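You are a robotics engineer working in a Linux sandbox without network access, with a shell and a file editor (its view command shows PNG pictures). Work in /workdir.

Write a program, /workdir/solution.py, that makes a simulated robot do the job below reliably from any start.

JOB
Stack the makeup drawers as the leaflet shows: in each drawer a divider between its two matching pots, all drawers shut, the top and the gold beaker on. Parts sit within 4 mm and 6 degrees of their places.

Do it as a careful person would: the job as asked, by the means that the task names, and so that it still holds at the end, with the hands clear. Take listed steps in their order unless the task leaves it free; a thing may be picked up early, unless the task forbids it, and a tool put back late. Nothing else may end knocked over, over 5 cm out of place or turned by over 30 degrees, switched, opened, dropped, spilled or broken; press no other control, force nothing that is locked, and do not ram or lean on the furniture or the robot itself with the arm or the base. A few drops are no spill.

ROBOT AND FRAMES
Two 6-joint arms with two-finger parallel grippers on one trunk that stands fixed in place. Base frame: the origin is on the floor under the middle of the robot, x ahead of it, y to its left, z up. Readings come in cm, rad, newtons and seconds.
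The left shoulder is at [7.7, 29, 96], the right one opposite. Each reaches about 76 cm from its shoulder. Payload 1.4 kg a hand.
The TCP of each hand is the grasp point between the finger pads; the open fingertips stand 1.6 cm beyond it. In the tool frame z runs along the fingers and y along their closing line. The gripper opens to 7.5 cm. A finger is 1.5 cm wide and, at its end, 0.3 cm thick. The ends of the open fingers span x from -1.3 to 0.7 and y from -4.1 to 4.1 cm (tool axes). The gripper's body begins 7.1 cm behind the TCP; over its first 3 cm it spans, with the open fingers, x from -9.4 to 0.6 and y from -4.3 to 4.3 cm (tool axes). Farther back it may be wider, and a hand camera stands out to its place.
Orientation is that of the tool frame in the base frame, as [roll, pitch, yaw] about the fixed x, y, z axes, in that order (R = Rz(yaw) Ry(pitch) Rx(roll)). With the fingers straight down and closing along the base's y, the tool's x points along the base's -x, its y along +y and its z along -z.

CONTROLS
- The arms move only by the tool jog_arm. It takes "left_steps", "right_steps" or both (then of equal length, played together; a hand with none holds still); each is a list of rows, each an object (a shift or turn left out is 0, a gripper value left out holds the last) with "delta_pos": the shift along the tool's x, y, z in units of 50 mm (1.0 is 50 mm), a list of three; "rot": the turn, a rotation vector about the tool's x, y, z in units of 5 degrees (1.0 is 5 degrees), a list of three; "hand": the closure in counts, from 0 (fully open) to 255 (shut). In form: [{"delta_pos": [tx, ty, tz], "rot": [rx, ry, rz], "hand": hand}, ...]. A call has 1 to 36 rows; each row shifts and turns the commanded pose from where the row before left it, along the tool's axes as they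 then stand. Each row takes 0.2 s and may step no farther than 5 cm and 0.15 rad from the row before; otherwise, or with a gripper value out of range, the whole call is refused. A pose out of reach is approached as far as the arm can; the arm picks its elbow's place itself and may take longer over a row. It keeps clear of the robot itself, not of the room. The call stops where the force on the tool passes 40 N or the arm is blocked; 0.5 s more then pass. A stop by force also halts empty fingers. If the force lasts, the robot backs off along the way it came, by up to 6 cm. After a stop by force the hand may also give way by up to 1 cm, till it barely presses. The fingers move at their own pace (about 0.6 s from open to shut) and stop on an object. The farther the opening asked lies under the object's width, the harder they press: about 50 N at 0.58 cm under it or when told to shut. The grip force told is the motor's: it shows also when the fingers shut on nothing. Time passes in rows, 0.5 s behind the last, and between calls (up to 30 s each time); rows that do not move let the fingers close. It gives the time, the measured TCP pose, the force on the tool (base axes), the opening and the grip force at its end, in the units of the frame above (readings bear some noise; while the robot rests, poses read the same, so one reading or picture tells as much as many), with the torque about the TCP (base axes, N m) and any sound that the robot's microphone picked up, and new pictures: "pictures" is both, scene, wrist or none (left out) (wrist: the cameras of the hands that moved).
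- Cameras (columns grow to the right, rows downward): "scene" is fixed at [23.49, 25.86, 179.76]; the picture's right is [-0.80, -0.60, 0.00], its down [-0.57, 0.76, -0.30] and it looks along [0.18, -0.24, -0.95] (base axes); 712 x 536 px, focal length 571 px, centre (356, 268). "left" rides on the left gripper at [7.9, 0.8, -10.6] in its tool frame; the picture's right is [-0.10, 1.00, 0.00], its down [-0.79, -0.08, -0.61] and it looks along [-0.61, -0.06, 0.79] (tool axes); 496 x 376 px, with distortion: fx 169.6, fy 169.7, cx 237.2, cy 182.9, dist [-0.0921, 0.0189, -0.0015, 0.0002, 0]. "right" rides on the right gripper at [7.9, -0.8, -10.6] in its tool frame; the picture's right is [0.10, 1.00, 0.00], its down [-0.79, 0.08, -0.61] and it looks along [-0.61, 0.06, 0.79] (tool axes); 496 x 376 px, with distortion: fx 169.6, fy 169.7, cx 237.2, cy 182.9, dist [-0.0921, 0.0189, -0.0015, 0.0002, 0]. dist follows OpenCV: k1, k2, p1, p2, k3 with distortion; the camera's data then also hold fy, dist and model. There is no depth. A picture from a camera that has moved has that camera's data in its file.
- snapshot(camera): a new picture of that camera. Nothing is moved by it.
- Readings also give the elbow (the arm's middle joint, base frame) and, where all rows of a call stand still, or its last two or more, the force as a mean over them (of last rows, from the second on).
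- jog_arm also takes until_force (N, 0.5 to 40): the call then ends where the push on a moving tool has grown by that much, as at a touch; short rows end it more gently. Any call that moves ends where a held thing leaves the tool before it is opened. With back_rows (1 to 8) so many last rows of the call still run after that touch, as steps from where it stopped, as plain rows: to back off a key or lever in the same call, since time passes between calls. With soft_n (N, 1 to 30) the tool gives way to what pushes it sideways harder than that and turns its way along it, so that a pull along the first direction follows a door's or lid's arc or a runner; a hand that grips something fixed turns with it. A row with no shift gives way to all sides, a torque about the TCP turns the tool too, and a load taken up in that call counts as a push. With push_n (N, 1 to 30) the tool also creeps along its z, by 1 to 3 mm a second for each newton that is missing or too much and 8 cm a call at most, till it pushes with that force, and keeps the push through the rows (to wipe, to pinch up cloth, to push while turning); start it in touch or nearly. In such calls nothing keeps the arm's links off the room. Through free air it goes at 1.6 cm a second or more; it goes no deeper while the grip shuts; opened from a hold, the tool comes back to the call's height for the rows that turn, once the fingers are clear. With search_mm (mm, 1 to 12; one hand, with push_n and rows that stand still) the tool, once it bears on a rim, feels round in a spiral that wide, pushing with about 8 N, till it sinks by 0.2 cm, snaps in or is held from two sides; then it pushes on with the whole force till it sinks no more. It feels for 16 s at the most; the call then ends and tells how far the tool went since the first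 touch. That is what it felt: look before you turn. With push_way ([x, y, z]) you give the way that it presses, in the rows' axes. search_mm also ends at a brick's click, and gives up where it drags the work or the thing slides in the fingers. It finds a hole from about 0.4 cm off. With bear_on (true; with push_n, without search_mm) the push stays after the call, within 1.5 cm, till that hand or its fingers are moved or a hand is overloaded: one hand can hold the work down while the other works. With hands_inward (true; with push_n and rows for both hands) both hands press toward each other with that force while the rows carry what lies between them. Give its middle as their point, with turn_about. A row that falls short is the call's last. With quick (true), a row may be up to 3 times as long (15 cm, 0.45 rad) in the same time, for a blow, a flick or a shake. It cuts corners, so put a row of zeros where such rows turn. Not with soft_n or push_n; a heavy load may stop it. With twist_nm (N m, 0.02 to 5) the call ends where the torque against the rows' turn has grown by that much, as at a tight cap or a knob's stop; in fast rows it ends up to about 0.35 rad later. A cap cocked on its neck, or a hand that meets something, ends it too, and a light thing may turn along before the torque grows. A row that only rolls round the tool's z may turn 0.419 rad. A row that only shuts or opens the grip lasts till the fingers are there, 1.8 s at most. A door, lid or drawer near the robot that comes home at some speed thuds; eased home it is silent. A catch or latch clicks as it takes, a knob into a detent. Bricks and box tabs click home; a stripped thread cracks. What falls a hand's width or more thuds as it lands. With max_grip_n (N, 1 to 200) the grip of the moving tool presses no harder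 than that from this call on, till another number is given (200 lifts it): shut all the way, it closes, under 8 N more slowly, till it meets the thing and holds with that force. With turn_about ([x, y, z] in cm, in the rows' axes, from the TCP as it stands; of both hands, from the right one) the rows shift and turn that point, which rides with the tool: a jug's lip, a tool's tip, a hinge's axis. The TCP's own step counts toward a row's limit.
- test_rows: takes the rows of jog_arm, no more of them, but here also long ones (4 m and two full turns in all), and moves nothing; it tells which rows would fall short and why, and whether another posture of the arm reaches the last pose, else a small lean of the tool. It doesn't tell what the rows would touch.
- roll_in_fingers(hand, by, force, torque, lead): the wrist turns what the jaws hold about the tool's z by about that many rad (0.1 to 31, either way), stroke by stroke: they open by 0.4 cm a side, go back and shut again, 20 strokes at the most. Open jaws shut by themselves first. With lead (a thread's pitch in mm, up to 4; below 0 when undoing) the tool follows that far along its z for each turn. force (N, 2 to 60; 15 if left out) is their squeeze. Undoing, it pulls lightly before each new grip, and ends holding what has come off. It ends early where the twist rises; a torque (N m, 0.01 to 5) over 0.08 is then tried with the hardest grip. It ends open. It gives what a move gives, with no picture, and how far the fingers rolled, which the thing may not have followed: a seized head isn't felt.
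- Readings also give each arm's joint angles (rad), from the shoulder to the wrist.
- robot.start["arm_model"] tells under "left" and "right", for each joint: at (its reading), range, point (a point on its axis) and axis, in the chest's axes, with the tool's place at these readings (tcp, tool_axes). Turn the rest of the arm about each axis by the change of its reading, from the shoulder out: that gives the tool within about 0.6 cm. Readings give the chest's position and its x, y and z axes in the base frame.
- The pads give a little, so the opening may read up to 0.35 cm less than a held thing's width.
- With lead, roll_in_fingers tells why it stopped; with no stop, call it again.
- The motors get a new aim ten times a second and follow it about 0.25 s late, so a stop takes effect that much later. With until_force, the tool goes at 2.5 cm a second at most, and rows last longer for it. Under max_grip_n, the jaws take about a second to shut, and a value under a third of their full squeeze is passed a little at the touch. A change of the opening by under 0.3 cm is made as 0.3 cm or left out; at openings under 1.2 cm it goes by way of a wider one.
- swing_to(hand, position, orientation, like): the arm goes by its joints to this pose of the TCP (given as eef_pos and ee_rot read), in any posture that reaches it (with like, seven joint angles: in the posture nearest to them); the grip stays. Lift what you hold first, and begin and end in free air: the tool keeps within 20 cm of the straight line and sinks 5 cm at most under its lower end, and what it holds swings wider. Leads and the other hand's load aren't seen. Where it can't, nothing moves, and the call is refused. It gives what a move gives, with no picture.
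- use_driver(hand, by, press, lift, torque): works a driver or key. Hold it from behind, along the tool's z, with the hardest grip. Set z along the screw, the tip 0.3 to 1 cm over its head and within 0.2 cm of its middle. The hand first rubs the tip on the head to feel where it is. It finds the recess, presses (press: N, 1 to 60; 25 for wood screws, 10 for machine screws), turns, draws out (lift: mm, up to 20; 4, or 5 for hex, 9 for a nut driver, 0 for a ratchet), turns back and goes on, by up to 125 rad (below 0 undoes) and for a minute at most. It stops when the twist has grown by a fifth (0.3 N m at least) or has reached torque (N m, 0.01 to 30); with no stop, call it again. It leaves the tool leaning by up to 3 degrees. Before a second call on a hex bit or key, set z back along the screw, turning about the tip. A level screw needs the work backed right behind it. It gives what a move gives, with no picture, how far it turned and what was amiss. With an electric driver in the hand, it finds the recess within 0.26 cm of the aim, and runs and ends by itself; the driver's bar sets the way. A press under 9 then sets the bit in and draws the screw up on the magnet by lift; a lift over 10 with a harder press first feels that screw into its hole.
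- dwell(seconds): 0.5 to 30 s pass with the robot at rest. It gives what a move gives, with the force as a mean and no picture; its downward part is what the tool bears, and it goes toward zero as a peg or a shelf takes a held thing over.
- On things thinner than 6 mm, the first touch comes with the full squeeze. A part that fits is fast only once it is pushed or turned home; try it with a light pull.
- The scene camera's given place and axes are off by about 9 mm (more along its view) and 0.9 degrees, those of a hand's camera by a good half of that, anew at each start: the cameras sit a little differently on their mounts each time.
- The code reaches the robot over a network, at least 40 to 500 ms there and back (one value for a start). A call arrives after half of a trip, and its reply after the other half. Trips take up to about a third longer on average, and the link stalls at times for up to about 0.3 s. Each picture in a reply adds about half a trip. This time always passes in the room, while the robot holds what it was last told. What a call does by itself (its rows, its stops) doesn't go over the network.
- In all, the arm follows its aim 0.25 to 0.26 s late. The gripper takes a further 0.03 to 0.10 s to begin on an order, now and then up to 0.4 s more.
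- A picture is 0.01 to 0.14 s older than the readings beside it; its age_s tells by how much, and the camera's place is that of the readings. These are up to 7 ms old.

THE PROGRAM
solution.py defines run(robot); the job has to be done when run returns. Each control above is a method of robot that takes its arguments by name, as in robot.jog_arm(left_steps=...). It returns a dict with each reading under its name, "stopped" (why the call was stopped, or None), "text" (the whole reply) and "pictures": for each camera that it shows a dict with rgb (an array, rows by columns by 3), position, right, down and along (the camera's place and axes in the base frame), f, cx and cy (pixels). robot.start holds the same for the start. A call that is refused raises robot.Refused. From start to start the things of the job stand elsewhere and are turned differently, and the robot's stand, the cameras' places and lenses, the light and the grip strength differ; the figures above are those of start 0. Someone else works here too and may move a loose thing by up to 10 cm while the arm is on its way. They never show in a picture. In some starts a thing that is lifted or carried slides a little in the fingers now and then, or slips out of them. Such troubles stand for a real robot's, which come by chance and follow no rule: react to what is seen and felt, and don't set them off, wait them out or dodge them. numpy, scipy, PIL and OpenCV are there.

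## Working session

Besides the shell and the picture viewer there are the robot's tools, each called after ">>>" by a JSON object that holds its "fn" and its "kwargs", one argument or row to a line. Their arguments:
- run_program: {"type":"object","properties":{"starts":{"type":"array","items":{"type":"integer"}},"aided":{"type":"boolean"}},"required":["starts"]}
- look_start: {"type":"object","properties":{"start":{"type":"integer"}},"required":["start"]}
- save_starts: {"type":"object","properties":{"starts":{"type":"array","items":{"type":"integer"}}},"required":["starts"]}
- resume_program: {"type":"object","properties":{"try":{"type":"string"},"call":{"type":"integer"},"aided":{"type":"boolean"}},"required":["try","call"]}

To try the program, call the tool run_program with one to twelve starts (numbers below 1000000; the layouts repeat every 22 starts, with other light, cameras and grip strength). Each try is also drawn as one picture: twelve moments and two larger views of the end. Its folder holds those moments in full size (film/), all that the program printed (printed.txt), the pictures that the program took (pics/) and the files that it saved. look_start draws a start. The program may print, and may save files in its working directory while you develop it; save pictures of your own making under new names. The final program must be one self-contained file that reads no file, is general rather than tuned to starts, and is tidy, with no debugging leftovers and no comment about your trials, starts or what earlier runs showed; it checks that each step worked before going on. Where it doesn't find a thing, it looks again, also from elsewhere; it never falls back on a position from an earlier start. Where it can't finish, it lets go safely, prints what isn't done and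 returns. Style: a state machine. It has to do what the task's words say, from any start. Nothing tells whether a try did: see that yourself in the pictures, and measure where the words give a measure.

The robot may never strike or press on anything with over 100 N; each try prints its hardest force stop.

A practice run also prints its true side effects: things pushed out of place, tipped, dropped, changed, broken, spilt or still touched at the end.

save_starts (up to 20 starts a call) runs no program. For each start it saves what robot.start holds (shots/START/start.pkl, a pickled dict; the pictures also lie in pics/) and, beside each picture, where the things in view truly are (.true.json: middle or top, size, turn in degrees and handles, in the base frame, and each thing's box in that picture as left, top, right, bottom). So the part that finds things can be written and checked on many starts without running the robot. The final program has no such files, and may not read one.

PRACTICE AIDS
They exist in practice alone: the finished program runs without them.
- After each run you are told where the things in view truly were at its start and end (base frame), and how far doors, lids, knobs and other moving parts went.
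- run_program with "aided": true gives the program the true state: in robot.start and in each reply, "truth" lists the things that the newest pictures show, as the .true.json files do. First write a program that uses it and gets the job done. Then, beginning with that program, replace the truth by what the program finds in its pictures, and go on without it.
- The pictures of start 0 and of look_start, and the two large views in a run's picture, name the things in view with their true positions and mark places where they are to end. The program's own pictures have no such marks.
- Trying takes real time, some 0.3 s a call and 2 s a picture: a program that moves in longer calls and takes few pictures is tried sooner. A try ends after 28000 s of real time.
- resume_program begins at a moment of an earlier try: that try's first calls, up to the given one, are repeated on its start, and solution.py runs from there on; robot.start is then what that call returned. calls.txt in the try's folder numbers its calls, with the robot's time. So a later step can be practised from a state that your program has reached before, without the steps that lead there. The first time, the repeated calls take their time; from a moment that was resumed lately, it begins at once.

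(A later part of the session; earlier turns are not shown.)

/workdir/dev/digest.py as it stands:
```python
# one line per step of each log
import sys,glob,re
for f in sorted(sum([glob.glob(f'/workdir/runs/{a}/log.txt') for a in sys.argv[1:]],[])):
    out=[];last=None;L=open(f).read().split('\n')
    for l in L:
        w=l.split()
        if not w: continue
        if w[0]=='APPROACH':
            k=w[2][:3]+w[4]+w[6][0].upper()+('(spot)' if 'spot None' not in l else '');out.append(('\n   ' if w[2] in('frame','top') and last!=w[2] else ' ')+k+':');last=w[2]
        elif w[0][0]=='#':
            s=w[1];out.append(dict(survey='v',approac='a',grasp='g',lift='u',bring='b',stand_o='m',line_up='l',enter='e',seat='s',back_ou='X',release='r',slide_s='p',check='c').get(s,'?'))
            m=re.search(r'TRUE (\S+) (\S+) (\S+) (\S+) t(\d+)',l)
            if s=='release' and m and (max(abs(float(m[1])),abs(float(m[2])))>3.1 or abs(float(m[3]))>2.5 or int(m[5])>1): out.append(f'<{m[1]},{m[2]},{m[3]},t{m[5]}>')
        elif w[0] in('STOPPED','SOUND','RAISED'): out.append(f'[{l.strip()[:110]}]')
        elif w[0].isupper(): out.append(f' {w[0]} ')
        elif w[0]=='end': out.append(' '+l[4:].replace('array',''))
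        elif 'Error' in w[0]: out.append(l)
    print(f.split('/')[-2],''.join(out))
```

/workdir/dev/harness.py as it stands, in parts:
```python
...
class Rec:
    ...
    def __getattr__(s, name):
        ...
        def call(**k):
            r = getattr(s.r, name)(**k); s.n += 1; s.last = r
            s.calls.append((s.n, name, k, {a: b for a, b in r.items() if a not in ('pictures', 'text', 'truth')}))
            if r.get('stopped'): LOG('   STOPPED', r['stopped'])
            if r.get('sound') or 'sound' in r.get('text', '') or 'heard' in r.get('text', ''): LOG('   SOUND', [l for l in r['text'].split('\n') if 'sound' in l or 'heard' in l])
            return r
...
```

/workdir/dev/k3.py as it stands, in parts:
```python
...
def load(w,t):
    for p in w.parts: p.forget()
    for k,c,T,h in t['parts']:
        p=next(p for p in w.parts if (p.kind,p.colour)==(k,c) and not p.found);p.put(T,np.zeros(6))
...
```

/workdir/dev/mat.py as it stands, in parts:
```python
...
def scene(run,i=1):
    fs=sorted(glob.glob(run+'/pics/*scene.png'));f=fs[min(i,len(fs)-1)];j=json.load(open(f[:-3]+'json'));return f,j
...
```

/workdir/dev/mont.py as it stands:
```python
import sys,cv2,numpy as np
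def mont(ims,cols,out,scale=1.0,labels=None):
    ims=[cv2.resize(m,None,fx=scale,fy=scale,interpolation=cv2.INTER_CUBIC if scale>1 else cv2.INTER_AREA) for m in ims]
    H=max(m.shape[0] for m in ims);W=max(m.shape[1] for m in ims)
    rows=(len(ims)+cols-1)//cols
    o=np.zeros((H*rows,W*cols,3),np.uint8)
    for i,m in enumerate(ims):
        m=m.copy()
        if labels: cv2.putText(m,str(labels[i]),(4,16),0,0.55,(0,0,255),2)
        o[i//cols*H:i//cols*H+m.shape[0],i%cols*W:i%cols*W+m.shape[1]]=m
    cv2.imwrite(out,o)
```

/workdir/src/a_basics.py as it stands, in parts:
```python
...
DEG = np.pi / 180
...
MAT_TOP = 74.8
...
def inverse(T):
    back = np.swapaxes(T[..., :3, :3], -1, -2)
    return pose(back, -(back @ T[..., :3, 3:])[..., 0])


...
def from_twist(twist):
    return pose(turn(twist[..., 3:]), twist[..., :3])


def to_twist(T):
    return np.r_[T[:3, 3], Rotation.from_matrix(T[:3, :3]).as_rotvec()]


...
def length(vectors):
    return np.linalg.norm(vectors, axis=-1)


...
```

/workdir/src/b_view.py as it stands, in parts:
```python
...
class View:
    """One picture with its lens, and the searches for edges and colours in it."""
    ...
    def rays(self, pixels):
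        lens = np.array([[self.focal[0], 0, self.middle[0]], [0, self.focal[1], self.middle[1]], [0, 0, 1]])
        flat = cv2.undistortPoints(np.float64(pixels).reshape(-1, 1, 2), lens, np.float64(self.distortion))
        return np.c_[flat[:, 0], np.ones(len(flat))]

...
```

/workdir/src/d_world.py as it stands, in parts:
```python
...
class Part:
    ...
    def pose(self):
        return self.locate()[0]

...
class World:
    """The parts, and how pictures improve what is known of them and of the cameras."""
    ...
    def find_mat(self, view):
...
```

View /workdir/tmp/s.png

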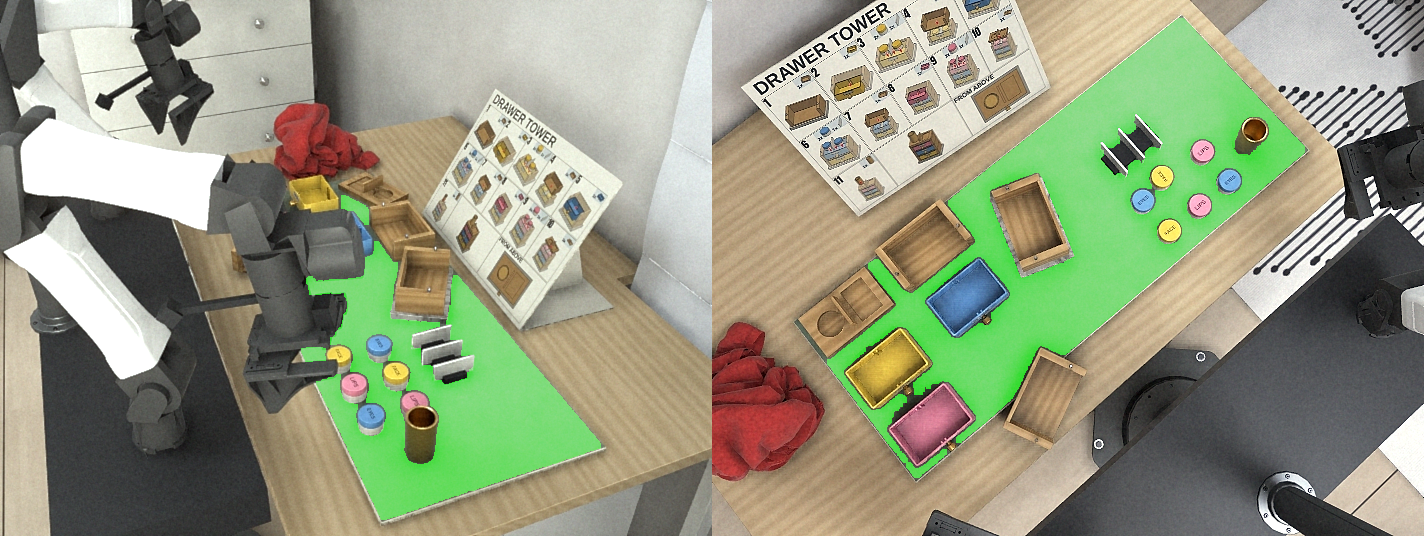

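```bash
cd /workdir && cat dev/lib.py; python - <<'E'
import json,glob
j=json.load(open(sorted(glob.glob('shots/0/pics/*scene.true.json'))[0]))
L=j if isinstance(j,list) else j.get('things',j)
for t in L: print({k:v for k,v in t.items() if k!='box'} if t['name'].split()[-1] not in ('pot','divider','drawer','frame') else t['name'])
E
cat > dev/mat2.py <<'E'
exec(open('/workdir/dev/lib.py').read())
for run in sorted(glob.glob('/workdir/runs/01[345]_*')):
    fs=sorted(glob.glob(run+'/pics/*scene.png'));f=fs[1];j=json.load(open(f[:-3]+'json'))
    v=View(dict(j,rgb=cv2.imread(f)[...,::-1]))
    class W: pass
    w=W();World.find_mat(w,v);eye=v.told;rays=w.mat_rays@eye[:3,:3].T
    rim=eye[:2,3]+rays[:,:2]*(MAT_TOP-eye[2,3])/rays[:,2:]
    m,s,a=cv2.minAreaRect(rim.astype(np.float32))
    if s[0]>s[1]: s=s[::-1];a-=90
    print(run[-12:],int(run[-3:])%22,np.round(m,1),np.round(s,1),round((a+90)%180-90,1),'cam',np.round(eye[:3,3]))
E
python dev/mat2.py
```

```text
import glob,pickle,sys,os,json,time
for _f in sorted(glob.glob('/workdir/src/*.py')): exec(compile(open(_f).read(),_f,'exec'))
sys.path.insert(0,'/workdir/dev')
from mont import mont
np.set_printoptions(precision=2,suppress=True,linewidth=220)
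def truth_parts(things):
    out=[]
    for t in things:
        k=t['name'].split()[-1];c=t['centre']
        if k not in SHAPES: continue
        out.append((k,t['name'],pose(spin(Z,t['yaw']*DEG),c)@shift(0,.8 if k=='drawer' else 0,-t['size'][2]/2 if 0 else -dict(base=3.3,frame=2.7,top=1.9,drawer=1.8,divider=1.55,pot=1.35,beaker=3.5,rack=.6)[k]),t['tilt']))
    return out
def draw(w,view,eye,z=2,parts=None):
    im=cv2.resize(np.clip(view.image,0,255).astype(np.uint8)[...,::-1],None,fx=z,fy=z,interpolation=cv2.INTER_CUBIC)
    c=cv2.resize(view.covered,None,fx=z,fy=z,interpolation=0);im[cv2.morphologyEx(c,cv2.MORPH_GRADIENT,np.ones((2,2)))>0]=(255,0,255)
    for p in parts or w.known():
        s=w.in_sight(view,eye,p,p.pose,p.shape.points)
        for u in view.project(carry(inverse(eye)@p.pose,p.shape.points[s])): cv2.circle(im,tuple(np.round((u+.5)*z-.5).astype(int).tolist()),1,(0,0,255) if isinstance(p.holder,Arm) else (0,255,0),-1)
    return im
def rigid(A,B):
    a,b=A.mean(0),B.mean(0);H=(A-a)[:,:2].T@(B-b)[:,:2];th=np.arctan2(H[0,1]-H[1,0],H[0,0]+H[1,1]);R=spin(Z,th);return pose(R,b-R@a)
def versus(w,tp):
    P=[p for p in w.known() if any(k==p.kind for k,*_ in tp)];Ts=[min([T for k,n,T,t in tp if k==p.kind],key=lambda T:length(T[:3,3]-p.pose[:3,3])) for p in P]
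    G=rigid(np.array([p.pose[:3,3] for p in P]),np.array([T[:3,3] for T in Ts]));out={}
    for p,T in zip(P,Ts):
        M=G@p.pose;per=2*np.pi/p.shape.turns;out[p]=np.r_[M[:3,3]-T[:3,3],0 if p.kind=='pot' else ((yaw_of(M)-yaw_of(T)+per/2)%per-per/2)/DEG]
    return out
{'name': 'drawer tower base', 'centre': [54.3, 0.4, 78.1], 'size': [15.6, 10.0, 6.6], 'yaw': 161.0, 'tilt': 0, 'foot_top_z': [74.8, 81.3]}
makeup drawer
drawer divider
face balm pot
face balm pot
stacking frame
makeup drawer
drawer divider
eye shadow pot
eye shadow pot
stacking frame
makeup drawer
drawer divider
lip balm pot
lip balm pot
{'name': 'tower top', 'centre': [63.6, 34.1, 76.7], 'size': [14.2, 8.5, 3.8], 'yaw': -91.0, 'tilt': 0, 'foot_top_z': [74.8, 78.6]}
013_start111 1 [51.3 -6.2] [34.4 82.1] 1.2 cam [ 23. -68. 149.]
013_start112 2 [50.8 -0.7] [33.9 88. ] 0.3 cam [ 28.  30. 181.]
013_start113 3 [52.3 19.1] [34.2 88.4] 0.4 cam [ 28.  37. 179.]
013_start114 4 [46.9 -1.4] [34.6 89.5] 0.2 cam [ 19.   6. 185.]
013_start115 5 [53.5 -1.5] [35.1 90.7] -0.3 cam [ 22.  15. 183.]
013_start116 6 [54.5 -3.6] [34.7 89.4] 1.8 cam [ 14.  27. 215.]
013_start117 7 [40.6 -7.1] [34. 88.] -1.7 cam [ 19.  -3. 183.]
013_start118 8 [52.9 -0.7] [34.6 89.8] -0.6 cam [  8.   6. 180.]
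013_start119 9 [54.8 -3.4] [33.6 94.5] 3.3 cam [ -2. 133. 184.]
013_start120 10 [ 50.5 -11.2] [34.4 89.2] -0.2 cam [ 23.  11. 179.]
013_start121 11 [51.9  9.2] [34.2 88.1] -1.2 cam [ 26.  12. 189.]
013_start129 19 [51.6 -2.7] [34.6 89.7] -1.2 cam [ 28.   5. 185.]
014_start111 1 [51.3 -6.3] [34.4 82.1] 1.2 cam [ 23. -68. 149.]
014_start115 5 [53.5 -1.5] [35.1 90.7] -0.3 cam [ 22.  15. 183.]
014_start116 6 [54.5 -3.6] [34.7 89.4] 1.8 cam [ 14.  27. 215.]
014_start118 8 [52.9 -0.7] [34.6 89.8] -0.6 cam [  8.   6. 180.]
014_start119 9 [54.7 -3.4] [33.7 94.4] 3.1 cam [ -2. 133. 184.]
014_start120 10 [ 50.5 -11.2] [34.4 89.2] -0.2 cam [ 23.  11. 179.]
014_start122 12 [57.2 -7.2] [35.2 90.9] 2.5 cam [ 29.   8. 183.]
014_start123 13 [53.6 -2.1] [35.  90.2] -0.2 cam [  1.  23. 213.]
014_start124 14 [52.8 -4.5] [34.5 88.9] -0.3 cam [ 37. -64. 162.]
014_start125 15 [57.3 -7. ] [34.8 89.1] -0.5 cam [ 17. -72. 196.]
015_start111 1 [51.4 -6.3] [34.4 82.1] 1.0 cam [ 23. -68. 149.]
015_start119 9 [54.7 -3.4] [33.7 94.4] 3.1 cam [ -2. 133. 184.]
015_start120 10 [ 50.5 -11.2] [34.4 89.2] -0.2 cam [ 23.  11. 179.]
015_start126 16 [ 48.3 -16. ] [35.  61.9] -0.7 cam [   6. -100.  158.]
015_start127 17 [51.6 -2.6] [34.7 89.8] 0.9 cam [ 27.   7. 184.]
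015_start128 18 [45.5 -8.5] [33.8 87.7] -1.1 cam [ 21.  13. 181.]
015_start130 20 [49.8 -0.2] [33.9 88. ] 0.5 cam [ 24.   1. 185.]
015_start131 21 [50.6 -2.8] [33.7 87.5] 1.0 cam [ 25.  12. 185.]
015_start132 0 [51.1 -2.6] [34.5 89.5] -1.1 cam [ 31.  12. 185.]
015_start135 3 [51.9 15.5] [35.2 90.6] -0.1 cam [ 31.  26. 181.]
```

```bash
cd /workdir && cat dev/l.sh dev/dg.sh; grep -n "FIND_TOWER\|SET_ASIDE\|FIND_AGAIN\|STOPPED\|RECOVER" runs/015_start120/log.txt | head -30
```

```text
#!/bin/bash
# l.sh RUN first last : log lines of these calls, shortened
awk -v a=$2 -v b=$3 '{ if ($1 ~ /^#/) n=substr($1,2)+0; if (n>=a && n<=b) print }' /workdir/runs/$1/log.txt | sed -E 's/ w[0-9.]+ / /; s/ +/ /g; s/(\.[0-9])[0-9]/\1/g' | cut -c1-${4:-135}
#!/bin/bash
# digest without the steps that went plainly
python /workdir/dev/digest.py "$@" | sed -E 's/ ?[a-z]{3}[0-9]+[LR]:a{2,3}g{1,2}u{1,2}b(l{1,5}es{0,5}p{0,2}r|mmr)( |$)/ /g; s/ +/ /g' | awk '/^0/{printf "\n%s",$0;next}{printf "%s",$0}' | sed -E 's/ +/ /g' | cut -c1-${W:-600}; echo
92:FIND_TOWER 
96:SET_ASIDE 
99:RECOVER 
103:RECOVER 
110:FIND_AGAIN 
112:   STOPPED stopped in row 4 (left hand): the force on the tool passed its limit at 40 N (the readings are from after the stop); the commanded pose is now the measured one
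114:RECOVER 
127:FIND_TOWER 
165:RECOVER 
216:FIND_AGAIN 
233:FIND_AGAIN 
250:FIND_AGAIN 
267:FIND_AGAIN 
```

```bash
cd /workdir && sed -n 80,132p runs/015_start120/log.txt | cut -c1-200
```

```text
 #94 back_ou r w1.18 Fz-1 off-0.6 P@g -4.0 -1.8 18.1/0.1 0.3 0.6 hand 0.0 -0.2 -2.0/0.5 0.3 0.4 TRUE -4.7 -1.8 17.0 1 t1 | fr*39 ba56
 #95 line_up r w1.18 Fz-0 off-0.1 P@g -3.2 -1.4 16.4/-0.3 0.4 -0.1 TRUE -4.4 -0.8 16.0 -0 t0 | fr*35 ba56
 #96 line_up r w1.18 Fz-1 off-0.3 P@g -0.4 0.7 13.0/0.2 -0.1 -0.0 TRUE -1.0 0.3 12.0 -0 t0 | fr*34 ba54
 #97 enter r w1.18 Fz0 off0.2 P@g -0.1 -0.9 0.3/-0.1 -0.1 0.0 TRUE -1.2 -0.7 0.0 -0 t0 | fr*49 ba55
 #99 release r w2.24 Fz-1 off-0.2 P@g -0.2 -0.6 0.4/-0.2 -0.4 0.0 TRUE -1.2 -0.7 0.0 -0 t0 | fr*52 ba54
APPROACH blue drawer at 6 cm left at [52.07  6.37 74.82] yaw -90 grip [-3.01 -3.75  3.14] tilt 12 cost 4.9 spot None
 #101 approac l w1.86 Fz-1 off0.3 T@g -1.7 1.6 54.5/0.4 0.1 0.3 | dr*64
 #102 approac l w1.86 Fz1 off0.3 T@g -1.9 -2.4 30.9/-0.3 0.3 0.1 | dr*63
 #103 approac l w1.86 Fz1 off0.3 T@g 0.2 0.6 34.1/0.0 0.1 -0.0 | dr*64
 #104 grasp l w1.86 Fz1 off0.6 T@g 0.2 0.2 2.3/-0.1 0.1 -0.0 | dr*61
 #106 lift l w0.49 Fz-2 off-0.5 P@g -124.7 -149.8 -27.5/0.3 0.1 72.3 hand 0.1 -0.0 -2.7/-1.1 0.1 2.4 TRUE -123.8 -149.3 -27.5 72 t0 | dr*68
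 #107 bring l w0.49 Fz-2 off-4.0 P@g -117.3 -92.0 44.8/5.8 -0.1 56.1 hand 0.1 -0.0 -2.6/-1.2 0.2 2.5 TRUE -113.9 -94.6 43.5 55 t5 | dr*57
FIND_TOWER 
 #108 find_to l w0.49 Fz-6 off-4.7 P@g -102.3 -116.7 55.5/6.5 1.7 75.8 TRUE -96.6 -115.9 54.5 75 t6 | dr*56 dr15 fr17 to32
 #109 find_to l w0.49 Fz-1 off-4.6 P@g -115.7 -169.5 43.7/1.9 3.4 70.7 TRUE -113.9 -165.5 43.5 71 t3 | dr*55
 #110 line_up l w0.49 Fz-2 off-5.6 P@g 9.3 -314.8 14.0/2.2 4.9 138.7 TRUE 13.7 -306.8 14.5 139 t3 | dr*56
SET_ASIDE 
 #111 bring l w0.49 Fz15 off-1.7 P@g -65.7 2.3 -2.2/-2.5 -0.3 64.7 hand 1.0 -0.1 -1.8/-1.3 -0.8 2.5 | fr62 dr*52
   RAISED too far for a straight move
RECOVER 
 #112 recover l w0.53 Fz15 off-3.7 P@g -57.9 -6.8 -3.5/-4.1 -2.3 76.2 hand 1.1 0.1 -1.9/-1.3 -1.7 2.4 | fr66 dr*49
 #113 bring l w0.53 Fz16 off-0.5 P@g -57.9 -6.8 -3.4/-4.0 -2.5 76.2 hand 1.2 0.2 -1.9/-1.4 -2.0 2.4 | fr61 dr*50
   RAISED too far for a straight move
RECOVER 
 #114 recover l w0.53 Fz14 off-2.9 P@g -58.0 -6.7 -3.4/-3.8 -2.5 76.2 hand 1.1 0.3 -1.7/-1.5 -2.1 2.4 | fr62 dr*50
 #115 bring l w0.49 Fz17 off-0.7 P@g -10.1 11.9 -2.0/-1.4 2.8 4.1 hand 1.6 0.6 -1.6/-1.6 -4.0 2.2 | dr*39 fr63
 #116 stand_o l w0.49 Fz16 off-1.1 P@g -8.0 8.4 -3.0/-0.5 2.8 0.1 | dr*43 fr60
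 #117 stand_o l w0.49 Fz19 off-0.0 P@g -7.9 8.2 -3.6/-0.2 2.8 0.1 | dr*46 fr62
 #119 release l w1.25 Fz7 off-4.1 P@g -7.9 8.2 -3.6/-0.2 2.8 0.1 | dr*8 fr63
 #120 check l w1.29 Fz18 off-0.9 P@g -7.9 8.2 -3.6/-0.2 2.8 0.1 | dr*4 fr56
FIND_AGAIN 
   SOUND ['heard: thud']
   STOPPED stopped in row 4 (left hand): the force on the tool passed its limit at 40 N (the readings are from after the stop); the commanded pose is now the measured one
   RAISED stopped in row 4 (left hand): the force 
RECOVER 
 #124 recover l w7.49 Fz-1 off-0.2 P@g -84.0 305.8 -5.5/-6.9 1.9 35.8 | dr*51 dr1
APPROACH blue drawer at 6 cm left at [32.1  35.58 74.25] yaw 36 grip [ 1.99 -3.75  3.14] tilt 12 cost 2.6 spot None
 #125 approac l w1.90 Fz1 off0.1 T@g -0.5 -3.1 67.0/3.7 0.5 -9.2 | dr*62 dr4
 #126 approac l w1.90 Fz1 off0.2 T@g 8.7 0.4 44.1/2.2 -0.9 -3.9 | dr*60 dr2
 #127 approac l w1.90 Fz0 off-0.1 T@g 5.4 -1.1 38.5/1.4 -0.5 -2.3 | dr*56 dr2
 #128 approac l w1.90 Fz-1 off-0.3 T@g 2.6 -1.4 35.8/1.2 -0.1 -1.6 | dr*59 dr2
 #129 approac l w1.90 Fz1 off-0.2 T@g 1.3 -2.5 36.1/0.4 -0.2 -1.3 | dr*58 dr2
 #130 grasp l w1.90 Fz1 off0.3 T@g 2.1 0.1 2.3/0.4 -0.1 -1.0 | dr*55 dr1
 #131 grasp l w1.90 Fz0 off-0.0 T@g 2.7 0.6 1.9/0.2 -0.1 -0.4 | dr*56 dr1
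 #132 grasp l w1.90 Fz-0 off-0.2 T@g 0.4 -0.6 0.3/0.3 -0.2 -0.6 | dr*55 dr1
 #134 lift l w0.23 Fz-1 off-0.5 P@g -23.6 -487.8 -28.7/-0.6 7.6 -158.9 hand 0.6 0.0 0.2/-0.2 0.4 -0.4 TRUE -26.0 -493.2 -30.5 -159 t5 | dr*54 dr2
 #136 bring l w0.23 Fz1 off-0.6 P@g 3.4 -8.4 63.5/-1.3 -1.0 -0.3 hand 0.6 0.2 -0.3/-0.1 0.1 -0.3 TRUE 2.7 -8.3 63.5 -0 t2 | dr*59
FIND_TOWER 
 #137 find_to l w0.23 Fz-2 off-0.6 P@g 58.9 -6.9 88.0/-0.7 0.1 0.2 TRUE 59.3 -6.9 89.5 -0 t0 | dr*55 fr36
 #138 find_to l w0.23 Fz-2 off-1.2 P@g 0.6 -5.8 62.8/-0.6 -0.6 0.1 TRUE -0.8 -6.2 62.5 -0 t1 | dr*58
 #139 line_up l w0.23 Fz0 off-1.1 P@g -1.4 -2.7 54.4/0.3 5.2 -0.0 TRUE -1.0 -3.1 53.5 -0 t5 | dr*58
 #140 line_up l w0.23 Fz-2 off-0.7 P@g -2.2 -3.3 53.2/0.2 4.7 -0.2 TRUE -1.3 -4.0 52.5 -0 t5 | dr*57
 #141 enter l w0.23 Fz-0 off-0.4 P@g -0.5 -5.0 30.8/-0.1 0.4 0.4 TRUE -0.6 -5.3 30.5 -0 t1 | dr*57 fr57
```

```bash
cd /workdir && cat dev/show.py | head -30; python dev/show.py '015_start120' 101 104 107 111
```

```text
# show.py run n [n...] [crop x0,y0,x1,y1] [z3] [raw] : overlay of the tracked parts
exec(open('/workdir/dev/lib.py').read())
def frame(run, TR, n, z=2, crop=None, raw=False):
    t = [t for t in TR if t['n'] == n][-1]; bgr = cv2.imread(f'{run}/v{n:04d}.jpg'); view = View(dict(t['pic'], rgb=bgr[..., ::-1]))
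    im = cv2.resize(bgr, None, fx=z, fy=z, interpolation=cv2.INTER_CUBIC); eye = t['eye']
    for kind, col, T, held in ([] if raw else t['parts']):
        S = SHAPES[kind.replace('rack','bare rack')]; P = carry(inverse(eye) @ T, S.points); s = view.shows(P) & ~S.hides(S.points, (inverse(T) @ eye)[:3, 3], -0.02)
        for k2, _, T2, _ in t['parts']:
            if T2 is not T: s &= ~SHAPES[k2.replace('rack','bare rack')].hides(carry(inverse(T2) @ T, S.points), (inverse(T2) @ eye)[:3, 3], 0.03)
        for u in view.project(P[s]): cv2.circle(im, tuple(np.round((u + .5) * z - .5).astype(int).tolist()), 1, (0, 0, 255) if held else (0, 255, 0), -1)
    if crop: im = im[int(crop[1] * z):int(crop[3] * z), int(crop[0] * z):int(crop[2] * z)]
    cv2.putText(im, str(n), (4, 16), 0, .55, (255, 255, 0), 2); return im
if __name__ == '__main__':
    a = sys.argv[1:]; run = glob.glob(f'/workdir/runs/{a[0]}')[0]; TR = pickle.load(open(run + '/trace.pkl', 'rb'))[0]
    z = ([float(x[1:]) for x in a if x[0] == 'z'] + [1])[0]; crop = ([list(map(int, x.split(','))) for x in a if ',' in x] + [None])[0]
    ims = [frame(run, TR, int(n), z, crop, 'raw' in a) for n in a[1:] if n.isdigit()]
    cols = max(1, min(len(ims), 1500 // max(i.shape[1] for i in ims))); H = max(i.shape[0] for i in ims); W = max(i.shape[1] for i in ims)
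    out = np.zeros((H * -(-len(ims) // cols), W * cols, 3), np.uint8)
    for i, im in enumerate(ims): out[i // cols * H:i // cols * H + im.shape[0], i % cols * W:i % cols * W + im.shape[1]] = im
    cv2.imwrite('/workdir/tmp/s.png', out)
```

View /workdir/tmp/s.png

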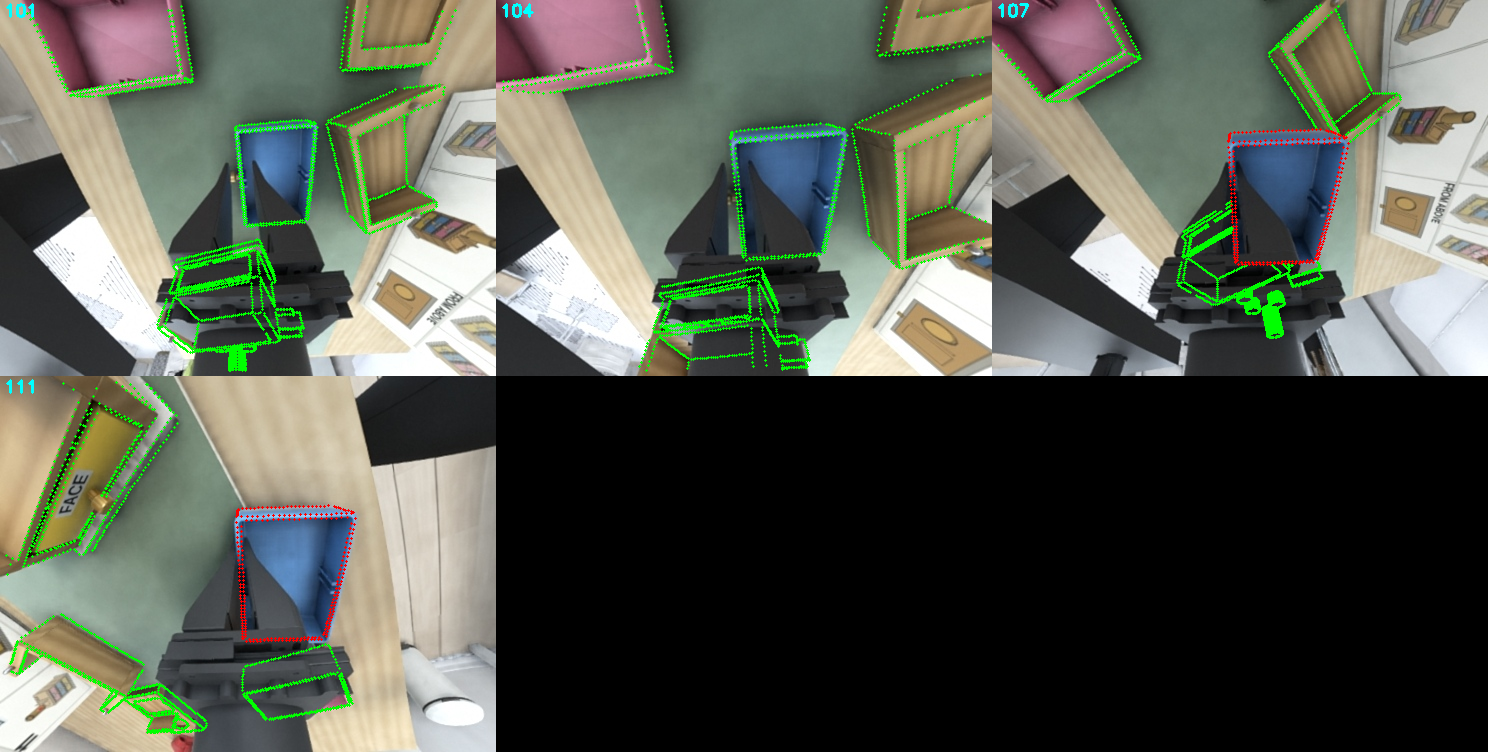

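```bash
cd /workdir && cat > dev/calls.py <<'E'
exec(open('/workdir/dev/lib.py').read())
run=glob.glob('/workdir/runs/'+sys.argv[1])[0];a,b=map(int,sys.argv[2:4])
for n,name,k,r in pickle.load(open(run+'/trace.pkl','rb'))[1]:
    if a<=n<=b and name=='jog_arm':
        s='left' if 'left_steps' in k else 'right'
        print(n,s[0],len(k[s+'_steps']),'t',r['t'],np.array(r[s+'_eef_pos']),np.round(np.array(r[s+'_joint angles'])/DEG).astype(int),'F',np.round(r[s+'_contact_force']).astype(int),'w',r[s+'_width'],{x:y for x,y in r.items() if x not in('t','stopped') and not x.startswith(('left','right','chest'))} or '')
E
python dev/calls.py '015_start120' 104 122; sed -n 107,111p runs/015_start120/calls.txt | cut -c1-300; python - <<'E'
import pickle
s=pickle.load(open('/workdir/shots/0/start.pkl','rb'))
import numpy as np
print(np.round(np.degrees(s['arm_model']['left']['range'])))
E
```

```text
104 l 7 t 364.7 [47.96  9.42 78.09] [ 34  66   0  50  68  99 -52] F [0 0 1] w 1.86 
105 l 1 t 366.4 [47.81  9.37 77.59] [ 34  67   0  51  67  99 -52] F [ 8 -5  0] w 0.49 
106 l 9 t 368.9 [47.98  9.25 81.17] [ 34  64   0  47  73  99 -52] F [12 -9 -2] w 0.49 
107 l 21 t 371.8 [49.39  4.71 87.99] [ 38  64   0  31  83  99 -64] F [12 -9 -2] w 0.49 
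108 l 24 t 376.0 [45.94  5.09 88.98] [ 39  60   0  36  84  99 -43] F [-15  13  -6] w 0.49 
109 l 30 t 383.1 [46.62 10.81 88.14] [ 34  53   0  53  76 102 -51] F [ 4 -4 -1] w 0.49 
110 l 13 t 386.6 [29.91 15.43 84.83] [ 30  27   0 105  58  91  12] F [-1  0 -2] w 0.49 
111 l 25 t 392.9 [35.92  1.47 77.8 ] [ 32  37   0 109  26  76 104] F [-3 -1 15] w 0.49 
112 l 16 t 394.4 [37.35  1.   77.92] [ 33  35   0 113  19  78 116] F [ 1  2 15] w 0.53 
113 l 26 t 395.5 [37.37  1.01 77.91] [ 33  35   0 113  19  78 116] F [ 0  4 16] w 0.53 
114 l 19 t 396.6 [37.4   1.04 77.91] [ 33  35   0 113  19  78 116] F [ 1  1 14] w 0.53 
115 l 25 t 402.5 [36.99  2.25 77.24] [32 62  0 64 66 76 41] F [-3  2 17] w 0.49 
116 l 5 t 404.4 [36.84  1.99 77.21] [34 64  0 59 69 77 38] F [-2  3 16] w 0.49 
117 l 3 t 405.9 [36.86  1.94 77.18] [34 65  0 59 69 78 38] F [ 0  2 19] w 0.49 
118 l 1 t 407.1 [37.13  1.81 76.51] [34 65  0 58 68 78 38] F [-1  4 17] w 1.33 
119 l 11 t 409.9 [41.01  5.62 76.99] [23 60  0 70 58 69 45] F [ 4 -5  7] w 1.25 
120 l 7 t 412.3 [44.43  7.97 78.02] [15 56  0 79 45 59 51] F [ 1 -6 18] w 1.29 
121 l 31 t 418.0 [22.28 36.23 84.75] [-30  -7   0 143  41  84  16] F [3 0 0] w 1.29 {'heard': 'thud'}
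107 371.8 s jog_arm
108 376.0 s jog_arm
109 383.1 s jog_arm
110 386.6 s jog_arm
111 392.9 s jog_arm
[[-148.  173.]
 [ -88.  118.]
 [   0.    0.]
 [   2.  175.]
 [ -88.   88.]
 [   2.  178.]
 [-118.  118.]]
```

```bash
cd /workdir && cat dev/build.sh dev/ed.py; ls runs/015_start120/state*; sed -i "s/if a not in ('pictures', 'text', 'truth')/if a not in ('pictures', 'truth')/" dev/harness.py && dev/build.sh dev 7 /workdir/runs/015_start120/state06_99.pkl && python - <<'E'
import glob,pickle
# how often did calls end early without 'stopped'?
import sys
exec(open('/workdir/dev/lib.py').read())
for run in sorted(glob.glob('/workdir/runs/01[345]_*')):
    C=pickle.load(open(run+'/trace.pkl','rb'))[1];t=0;o=[]
    for n,name,k,r in C:
        if name=='jog_arm':
            rows=len(k.get('left_steps') or k.get('right_steps'))
            if r['t']-t<rows*.2+.3 and not r['stopped']: o.append((n,rows,round(r['t']-t,1)))
        t=r.get('t',t)
    if o: print(run[-12:],o)
E
```

```text
#!/bin/bash
# build.sh            -> final program;  build.sh dev [stop_after] [state.pkl] -> with the logging harness
cd /workdir; cat src/*.py > solution.py
if [ "$1" = dev ]; then cat dev/harness.py >> solution.py; echo "STOP_AFTER = ${2:-99}; RESUME = '${3}'" >> solution.py; fi
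python -c "import solution"
def sub(p,*pairs):
    p='/workdir/src/'+p+'.py' if '/' not in p else p
    s=open(p).read()
    for a,b in zip(pairs[::2],pairs[1::2]):
        assert a in s,(p,a)
        s=s.replace(a,b)
    open(p,'w').write(s)
def cut(p,a,b,new):
    p='/workdir/src/'+p+'.py'
    s=open(p).read();i=s.index(a);j=s.index(b,i) if b else len(s)
    open(p,'w').write(s[:i]+new+s[j:])
runs/015_start120/state00_15.pkl
runs/015_start120/state01_26.pkl
runs/015_start120/state02_40.pkl
runs/015_start120/state03_52.pkl
runs/015_start120/state04_64.pkl
runs/015_start120/state05_78.pkl
runs/015_start120/state06_99.pkl
runs/015_start120/state07_145.pkl
runs/015_start120/state08_159.pkl
runs/015_start120/state09_171.pkl
runs/015_start120/state10_190.pkl
runs/015_start120/state11_230.pkl
015_start120 [(107, 21, 2.9), (108, 24, 4.2), (112, 16, 1.5), (113, 26, 1.1), (114, 19, 1.1), (121, 31, 5.7)]
```

>>> {"fn": "resume_program", "kwargs": {
  "try": "015_start120",
  "call": 99,
  "aided": true
}}

```text
start 120: the program ran to its end; ended at 488 s after 37 calls; force stops 0; side effects: none; picture: runs/016_start120/film.png
truly, at the start (base frame, cm): drawer tower base middle [50.9, -14.5, 78.1], turned 87.0 degrees; makeup drawer middle [50.3, 24.6, 76.6], turned -89.0 degrees; drawer divider middle [55.4, -27.8, 76.7], turned -89.0 degrees; face balm pot middle [39.6, -25.2, 76.1], turned -143.0 degrees; face balm pot middle [46.4, -33.9, 76.1], turned -89.0 degrees; stacking frame middle [65.0, 7.6, 77.5], turned 112.0 degrees; makeup drawer middle [51.4, 7.1, 76.6], turned -89.0 degrees; drawer divider middle [55.4, -31.8, 76.7], turned -89.0 degrees; eye shadow pot middle [39.5, -41.0, 76.1], turned -89.0 degrees; eye shadow pot middle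 [46.3, -26.9, 76.1], turned -89.0 degrees; stacking frame middle [34.3, 9.8, 77.5], turned -16.0 degrees; makeup drawer middle [38.4, 22.5, 76.6], turned -180.0 degrees; drawer divider middle [55.5, -35.8, 76.7], turned -89.0 degrees; lip balm pot middle [39.4, -34.0, 76.1], turned -89.0 degrees; lip balm pot middle [46.5, -40.9, 76.1], turned -89.0 degrees; tower top middle [63.6, 24.8, 76.7], turned -89.0 degrees
truly, at the end (base frame, cm): drawer tower base middle [44.3, -11.4, 78.1], turned -164.0 degrees; makeup drawer middle [44.0, -10.3, 78.3], turned -164.0 degrees; drawer divider middle [55.4, -27.8, 76.7], turned -89.0 degrees; stacking frame middle [65.0, 7.6, 77.5], turned 112.0 degrees; makeup drawer middle [28.2, 16.7, 75.8], turned -79.0 degrees; drawer divider middle [55.4, -31.8, 76.7], turned -89.0 degrees; eye shadow pot middle [39.6, -41.0, 76.1], turned -89.0 degrees; eye shadow pot middle [50.1, -18.9, 76.1], turned -97.0 degrees; stacking frame middle [44.3, -11.3, 83.3], turned -164.0 degrees; makeup drawer middle [39.3, 22.4, 76.6], turned -176.0 degrees; lip balm pot middle [39.5, -34.0, 76.1], turned -89.0 degrees; lip balm pot middle [46.6, -40.9, 76.1], turned -89.0 degrees; tower top middle [63.7, 24.8, 76.7], turned -89.0 degrees; brush beaker middle [43.2, -48.5, 78.3], turned -89.0 degrees; divider holder middle [55.4, -31.8, 75.4], turned -89.0 degrees
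Not done: blue drawer at 6 cm
```

```bash
cd /workdir && python - <<'E'
import pickle
exec(open('/workdir/dev/lib.py').read())
C=pickle.load(open('runs/016_start120/trace.pkl','rb'))[1]
for n,name,k,r in C:
    if n in (106,107,108,112): print(n,r['stopped'],[l[:400] for l in r['text'].split('\n') if not l.startswith(('left_','right_','chest','t:','truth'))][:6]); print(list(r))
E
sed -n 1,14p runs/016_start120/log.txt | cut -c1-150
```

```text
106 None ['left hand out of reach, approached as far as the arm can: row 9 (row 9: joint 4 at its end (1 is at the shoulder); short by 2.1 cm and 0.122 rad)', "left joints allow a turn about the tool's z of: [0.873, 0.0]"]
['stopped', 'text', 't', 'left_eef_pos', 'left_ee_rot', 'left_contact_force', 'left_ft_torque', 'left_width', 'left_gripper_force', 'left_joint angles', 'left_elbow', 'left hand out of reach, approached as far as the arm can', 'right_eef_pos', 'right_ee_rot', 'right_contact_force', 'right_ft_torque', 'right_width', 'right_gripper_force', 'right_joint angles', 'right_elbow', "left joints allow a turn about the tool's z of", 'chest position', 'chest axes']
107 None ['left hand out of reach, approached as far as the arm can: row 19 (row 19: joint 4 at its end (1 is at the shoulder); short by 2.2 cm and 0.105 rad)', "left joints allow a turn about the tool's z of: [1.222, 0.0]"]
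['stopped', 'text', 't', 'left_eef_pos', 'left_ee_rot', 'left_contact_force', 'left_ft_torque', 'left_width', 'left_gripper_force', 'left_joint angles', 'left_elbow', 'left hand out of reach, approached as far as the arm can', 'right_eef_pos', 'right_ee_rot', 'right_contact_force', 'right_ft_torque', 'right_width', 'right_gripper_force', 'right_joint angles', 'right_elbow', "left joints allow a turn about the tool's z of", 'chest position', 'chest axes']
108 None ["left joints allow a turn about the tool's z of: [1.222, -2.967]"]
['stopped', 'text', 't', 'left_eef_pos', 'left_ee_rot', 'left_contact_force', 'left_ft_torque', 'left_width', 'left_gripper_force', 'left_joint angles', 'left_elbow', 'right_eef_pos', 'right_ee_rot', 'right_contact_force', 'right_ft_torque', 'right_width', 'right_gripper_force', 'right_joint angles', 'right_elbow', "left joints allow a turn about the tool's z of", 'chest position', 'chest axes']
112 None ['left hand out of reach, approached as far as the arm can: row 21 (row 21: joint 4 at its end (1 is at the shoulder); short by 1.0 cm and 0.052 rad)', "left joints allow a turn about the tool's z of: [1.396, 0.0]"]
['stopped', 'text', 't', 'left_eef_pos', 'left_ee_rot', 'left_contact_force', 'left_ft_torque', 'left_width', 'left_gripper_force', 'left_joint angles', 'left_elbow', 'left hand out of reach, approached as far as the arm can', 'right_eef_pos', 'right_ee_rot', 'right_contact_force', 'right_ft_torque', 'right_width', 'right_gripper_force', 'right_joint angles', 'right_elbow', "left joints allow a turn about the tool's z of", 'chest position', 'chest axes']
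APPROACH blue drawer at 6 cm left at [52.07  6.37 74.82] yaw -90 grip [-3.01 -3.75  3.14] tilt 12 cost 4.9 spot None
 #101 approac l w1.86 Fz0 off0.3 T@g -1.7 1.6 54.2/0.4 0.1 0.3 | dr*64
 #102 approac l w1.86 Fz0 off0.5 T@g -0.8 -1.1 33.6/-0.3 0.2 0.1 | dr*64
 #103 grasp l w1.86 Fz0 off0.6 T@g 2.0 -0.5 0.5/-0.2 0.1 -0.1 | dr*61
 #105 lift l w0.53 Fz-3 off-0.6 P@g -124.1 -152.4 -28.8/-0.2 0.4 72.6 hand 1.8 -0.1 -0.3/-0.9 0.1 2.2 TRUE -123.4 -151.5 -28.5 72 t0 | dr*66
 #106 bring l w0.53 Fz-2 off-4.5 P@g -120.3 -106.3 36.6/4.5 0.2 59.6 hand 1.8 -0.1 -0.3/-1.0 0.2 2.3 TRUE -117.8 -107.5 36.5 59 t5 | dr*56
FIND_TOWER 
 #107 find_to l w0.53 Fz-6 off-5.9 P@g -106.4 -122.2 44.2/6.7 1.7 79.4 TRUE -104.7 -122.5 44.5 79 t7 | dr*56
 #108 find_to l w0.53 Fz-0 off-5.0 P@g -113.3 -181.5 44.4/2.5 4.6 75.8 TRUE -110.9 -180.5 44.5 75 t4 | dr*55
   RAISED too far for a straight move
RECOVER 
 #109 recover l w0.53 Fz-1 off-6.3 P@g 34.2 -313.6 26.0/2.1 6.9 147.5 hand 1.8 -0.2 0.1/-1.2 -0.2 2.3 TRUE 35.6 -310.4 26.5 147 t4 | dr*55
 #111 bring l w0.53 Fz-0 off-5.6 P@g -111.6 -161.4 23.2/0.8 2.1 71.7 hand 1.1 -0.3 0.6/-1.3 0.6 2.6 TRUE -110.3 -160.2 23.5 70 t1 | dr*59
FIND_TOWER 
```

```bash
cd /workdir && python - <<'E'
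import pickle,re
exec(open('/workdir/dev/lib.py').read())
C=pickle.load(open('runs/016_start120/trace.pkl','rb'))[1]
P=lambda r:pose(Rotation.from_euler('xyz',r['left_ee_rot']).as_matrix(),r['left_eef_pos'])
D=lambda row:from_twist(np.r_[np.array(row['delta_pos'])*5,np.array(row['rot'])*5*DEG])
prev=None
for n,name,k,r in C:
    if name!='jog_arm' or 'left_steps' not in k: continue
    key=[v for a,v in r.items() if 'out of reach' in a]
    rows=k['left_steps'];m=int(re.match(r'row (\d+)',key[0]).group(1)) if key else len(rows)
    if prev is not None and 103<n<125:
        T=prev
        for row in rows[:m]: T=T@D(row)
        e=to_twist(inverse(T)@P(r));print(n,len(rows),key[0][-75:] if key else '', 'reading vs (prev reading+rows)',(P(r)[:3,3]-T[:3,3]).round(1),(length(e[3:])/DEG).round(1))
    prev=P(r)
E
```

```text
104 1  reading vs (prev reading+rows) [-0.1  0.1 -0.2] 0.3
105 9  reading vs (prev reading+rows) [-0.3  0.2 -1. ] 1.4
106 21 : joint 4 at its end (1 is at the shoulder); short by 2.1 cm and 0.122 rad) reading vs (prev reading+rows) [ 1.3  0.3 -1.6] 8.5
107 26 : joint 4 at its end (1 is at the shoulder); short by 2.2 cm and 0.105 rad) reading vs (prev reading+rows) [-0.9  1.9 -0.8] 6.2
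108 30  reading vs (prev reading+rows) [-1.2  1.   1.4] 3.2
109 19  reading vs (prev reading+rows) [-0.1  0.2 -0.6] 0.6
110 36  reading vs (prev reading+rows) [ 0.2 -0.   0.4] 0.9
111 4  reading vs (prev reading+rows) [-0.2  0.2 -0.5] 1.1
112 27 : joint 4 at its end (1 is at the shoulder); short by 1.0 cm and 0.052 rad) reading vs (prev reading+rows) [ 1.3 -0.7 -0.5] 6.8
113 32  reading vs (prev reading+rows) [-2.1  1.2  0.9] 4.8
114 14  reading vs (prev reading+rows) [ 0.2  0.3 -0.4] 0.4
115 27 : joint 6 at its end (1 is at the shoulder); short by 0.7 cm and 0.052 rad) reading vs (prev reading+rows) [0.1 0.5 0.8] 3.0
116 16 : joint 6 at its end (1 is at the shoulder); short by 1.4 cm and 0.122 rad) reading vs (prev reading+rows) [-0.4  1.5  0.1] 7.3
117 25  reading vs (prev reading+rows) [-8.3 -2.1  5. ] 19.8
118 11  reading vs (prev reading+rows) [ 5.   1.7 -6.9] 16.2
119 10  reading vs (prev reading+rows) [ 1.1 -0.1  0.2] 2.0
120 14  reading vs (prev reading+rows) [ 0.1  0.1 -0.8] 1.8
121 18  reading vs (prev reading+rows) [0.2 0.2 0.5] 1.0
122 15  reading vs (prev reading+rows) [ 0.2 -0.  -0.1] 0.4
123 36  reading vs (prev reading+rows) [-2.2  1.1 -0.5] 5.6
124 8  reading vs (prev reading+rows) [-0.7  0.1  0.4] 1.1
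```

```bash
cd /workdir && python - <<'E'
import pickle,re,glob,collections
C=pickle.load(open('runs/016_start120/trace.pkl','rb'))[1]
for n,name,k,r in C:
    if n in (115,116,117,118,123): print(n,r['t'],r['stopped'],[l[:300] for l in r['text'].split('\n') if not l.startswith(('left_','right_','chest','t:','truth'))][:6],[round(a*57.3) for a in r['left_joint angles']])
keys=collections.Counter()
for run in sorted(glob.glob('/workdir/runs/01[3456]_*')):
    for n,name,k,r in pickle.load(open(run+'/trace.pkl','rb'))[1]:
        for a in r:
            if not a.startswith(('left_','right_','chest')) and a not in ('t','stopped','text'): keys[a]+=1
        if any('out of reach' in a for a in r): print(run[-12:],n,[v[:110] for a,v in r.items() if 'out of reach' in a]) if '_start120' not in run else 0
print(keys)
E
```

```text
115 417.9 None ['left hand out of reach, approached as far as the arm can: row 9 (row 9: joint 6 at its end (1 is at the shoulder); short by 0.7 cm and 0.052 rad)', "left joints allow a turn about the tool's z of: [4.189, 0.0]"] [52, 36, 0, 107, 31, 82, 118]
116 419.1 None ['left hand out of reach, approached as far as the arm can: row 1 (row 1: joint 6 at its end (1 is at the shoulder); short by 1.4 cm and 0.122 rad)', "left joints allow a turn about the tool's z of: [4.189, 0.0]"] [52, 36, 0, 107, 31, 82, 117]
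117 425.0 None ["left joints allow a turn about the tool's z of: [2.793, -1.396]"] [37, 56, 0, 79, 69, 66, 39]
118 428.0 None ["left joints allow a turn about the tool's z of: [2.793, -1.396]"] [35, 53, 0, 89, 61, 61, 39]
123 453.4 None ["left joints allow a turn about the tool's z of: [0.698, -3.491]"] [29, 19, 0, 132, 32, 63, -68]
013_start116 89 ["row 1 (row 1: the arm can't take that pose from this posture; short by 0.0 cm and 0.052 rad)"]
015_start131 93 ["row 5 (row 5: the arm would meet the robot's body; short by 0.5 cm and 0.0 rad)"]
Counter({"right joints allow a turn about the tool's z of": 3928, "left joints allow a turn about the tool's z of": 3170, 'stops so far': 476, 'taken': 73, 'left hand out of reach, approached as far as the arm can': 13, 'stopped in row 9 (left hand)': 3, 'stopped in row 30 (left hand)': 2, 'stopped in row 5 (left hand)': 2, 'heard': 2, 'stopped in row 3 (left hand)': 2, 'stopped in row 2 (left hand)': 1, 'stopped in row 18 (right hand)': 1, 'stopped in row 22 (left hand)': 1, 'stopped in row 4 (left hand)': 1})
```

```bash
cd /workdir && python dev/calls.py '015_start131' 90 100 | cut -c1-220; dev/l.sh 015_start131 88 106 170; python dev/calls.py '013_start116' 87 90 | cut -c1-200; grep -rl "test_rows" dev/*.py | head
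```

```text
90 r 30 t 319.2 [ 19.99 -37.    95.56] [-23 -28   0 130  65  93  -1] F [ 1 -1  0] w 4.94 
91 l 21 t 324.0 [29.71 16.01 83.67] [ 35   2   0 137  27 109  58] F [ 1  0 -1] w 2.25 
92 l 4 t 326.0 [29.76 15.85 81.33] [ 35   7   0 139  21 110  59] F [0 0 2] w 2.25 
93 l 7 t 328.0 [29.54 15.73 79.04] [ 36  11   0 140  15 110  59] F [0 0 1] w 2.25 
94 l 3 t 329.6 [29.46 15.93 78.96] [ 35  11   0 141  15 110  59] F [ 1 -1  1] w 2.25 
95 l 3 t 331.2 [29.44 15.95 78.94] [ 35  11   0 141  15 110  59] F [ 0 -1  0] w 2.25 
96 l 9 t 334.0 [29.68 15.88 84.04] [ 35   2   0 136  28 110  59] F [ 0 -1 -2] w 2.25 
97 l 25 t 340.2 [62.87 23.24 83.95] [ 8 59  0 50 43 95  7] F [ 1 -1  0] w 2.74 
98 l 4 t 342.1 [62.78 23.46 82.11] [ 7 59  0 55 38 94  7] F [ 2 -1  1] w 2.74 
99 l 8 t 344.7 [62.65 23.24 78.5 ] [ 8 61  0 58 32 94  7] F [ 0 -1  0] w 2.74 
100 l 1 t 346.4 [62.47 23.16 78.2 ] [ 8 61  0 59 31 94  7] F [8 0 0] w 1.16 
 #89 release r Fz-1 off-0.5 P@g 0.4 -0.1 0.5/-0.3 -0.6 0.1 TRUE -0.3 2.0 0.7 90 t0 | dr67 po*62
APPROACH wood frame at 6 cm left at [32.3 12.6 74.7] yaw 26 grip [-0.6 3.9 3.3] tilt 19 cost 0.2 spot None
 #91 approac l Fz-1 off-0.0 T@g 4.9 -0.3 56.8/-0.5 0.0 0.2 | fr*52 ba51
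 #92 approac l Fz2 off0.1 T@g 3.8 -1.3 33.2/-0.0 -0.2 0.1 | fr*49 ba51
 #93 grasp l Fz1 off1.2 T@g 0.0 -0.8 10.4/0.2 0.0 0.0 | fr*49 ba52
 #94 grasp l Fz1 off1.3 T@g -0.8 0.8 9.6/0.4 0.0 -0.1 | fr*52 ba54
 #95 grasp l Fz-0 off1.5 T@g -0.8 1.2 9.4/0.4 0.0 -0.0 | fr*41 ba54
RECOVER 
 #96 recover l Fz-2 off1.2 P@g -164.6 -62.3 -59.2/2.2 -4.3 100.8 TRUE -165.6 -65.4 -60.0 101 t5 | fr*55 ba51
APPROACH wood frame at 6 cm left at [63.8 16.6 74.7] yaw -89 grip [-6.5 -1.0 3.2] tilt 28 cost 0.9 spot None
 #97 approac l Fz0 off1.7 T@g 1.6 0.5 55.9/-0.4 0.3 0.1 | fr*54
 #98 approac l Fz1 off2.0 T@g -0.7 -0.2 37.6/-0.1 0.1 -0.1 | fr*54
 #99 grasp l Fz0 off1.9 T@g -0.7 -1.0 1.6/-0.1 0.1 -0.1 | fr*56
 #101 lift l Fz-1 off0.1 P@g -125.1 249.3 -28.5/-1.3 0.1 -14.1 hand -3.1 0.7 -0.1/0.1 -0.6 -0.2 TRUE -126.8 249.3 -27.0 -14 t1 | fr*58
 #102 bring l Fz-1 off1.3 P@g -5.4 -4.6 25.7/-0.5 0.5 -0.4 hand -3.1 0.8 -0.1/0.1 -0.6 -0.2 TRUE -5.4 -4.8 26.0 -0 t1 | fr*54 ba53 dr22
 #103 line_up l Fz0 off1.2 P@g -2.4 -1.2 12.6/-0.0 0.4 -0.1 TRUE -2.4 -1.4 13.0 -0 t0 | fr*53 ba53 dr19
 #104 line_up l Fz-0 off1.0 P@g -1.5 -1.7 12.1/-0.2 0.1 -0.1 TRUE -1.5 -1.7 12.0 -0 t0 | fr*52 ba54 dr18
 #105 line_up l Fz-0 off1.0 P@g -1.8 0.0 11.9/0.0 0.4 0.1 TRUE -1.9 0.5 12.0 -0 t1 | fr*53 ba53 dr18
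 #106 line_up l Fz-2 off0.5 P@g 1.3 0.2 15.6/0.2 -0.2 -0.0 TRUE 1.0 -0.3 16.0 -0 t0 | fr*53 ba55 po34 dr19
87 l 4 t 365.9 [34.33 14.54 78.2 ] [ 14  25   0 128  18  49 -66] F [-5  1 21] w 0.24 {'stops so far': '7, the hardest at 45 N'}
88 l 10 t 369.2 [35.87 13.4  77.38] [ 14  28   0 129  10  45 -67] F [-3  2 22] w 0.24 {'stops so far': '7, the hardest at 45 N'}
89 l 1 t 371.3 [35.86 13.31 77.57] [ 14  28   0 129  10  45 -67] F [2 1 2] w 1.36 {'heard': 'thud', 'stops so far': '7, the hardest at 45 N'}
90 l 9 t 374.1 [36.02 13.36 81.14] [ 13  22   0 128  16  42 -67] F [ 1  0 -2] w 1.36 {'stops so far': '7, the hardest at 45 N'}
```

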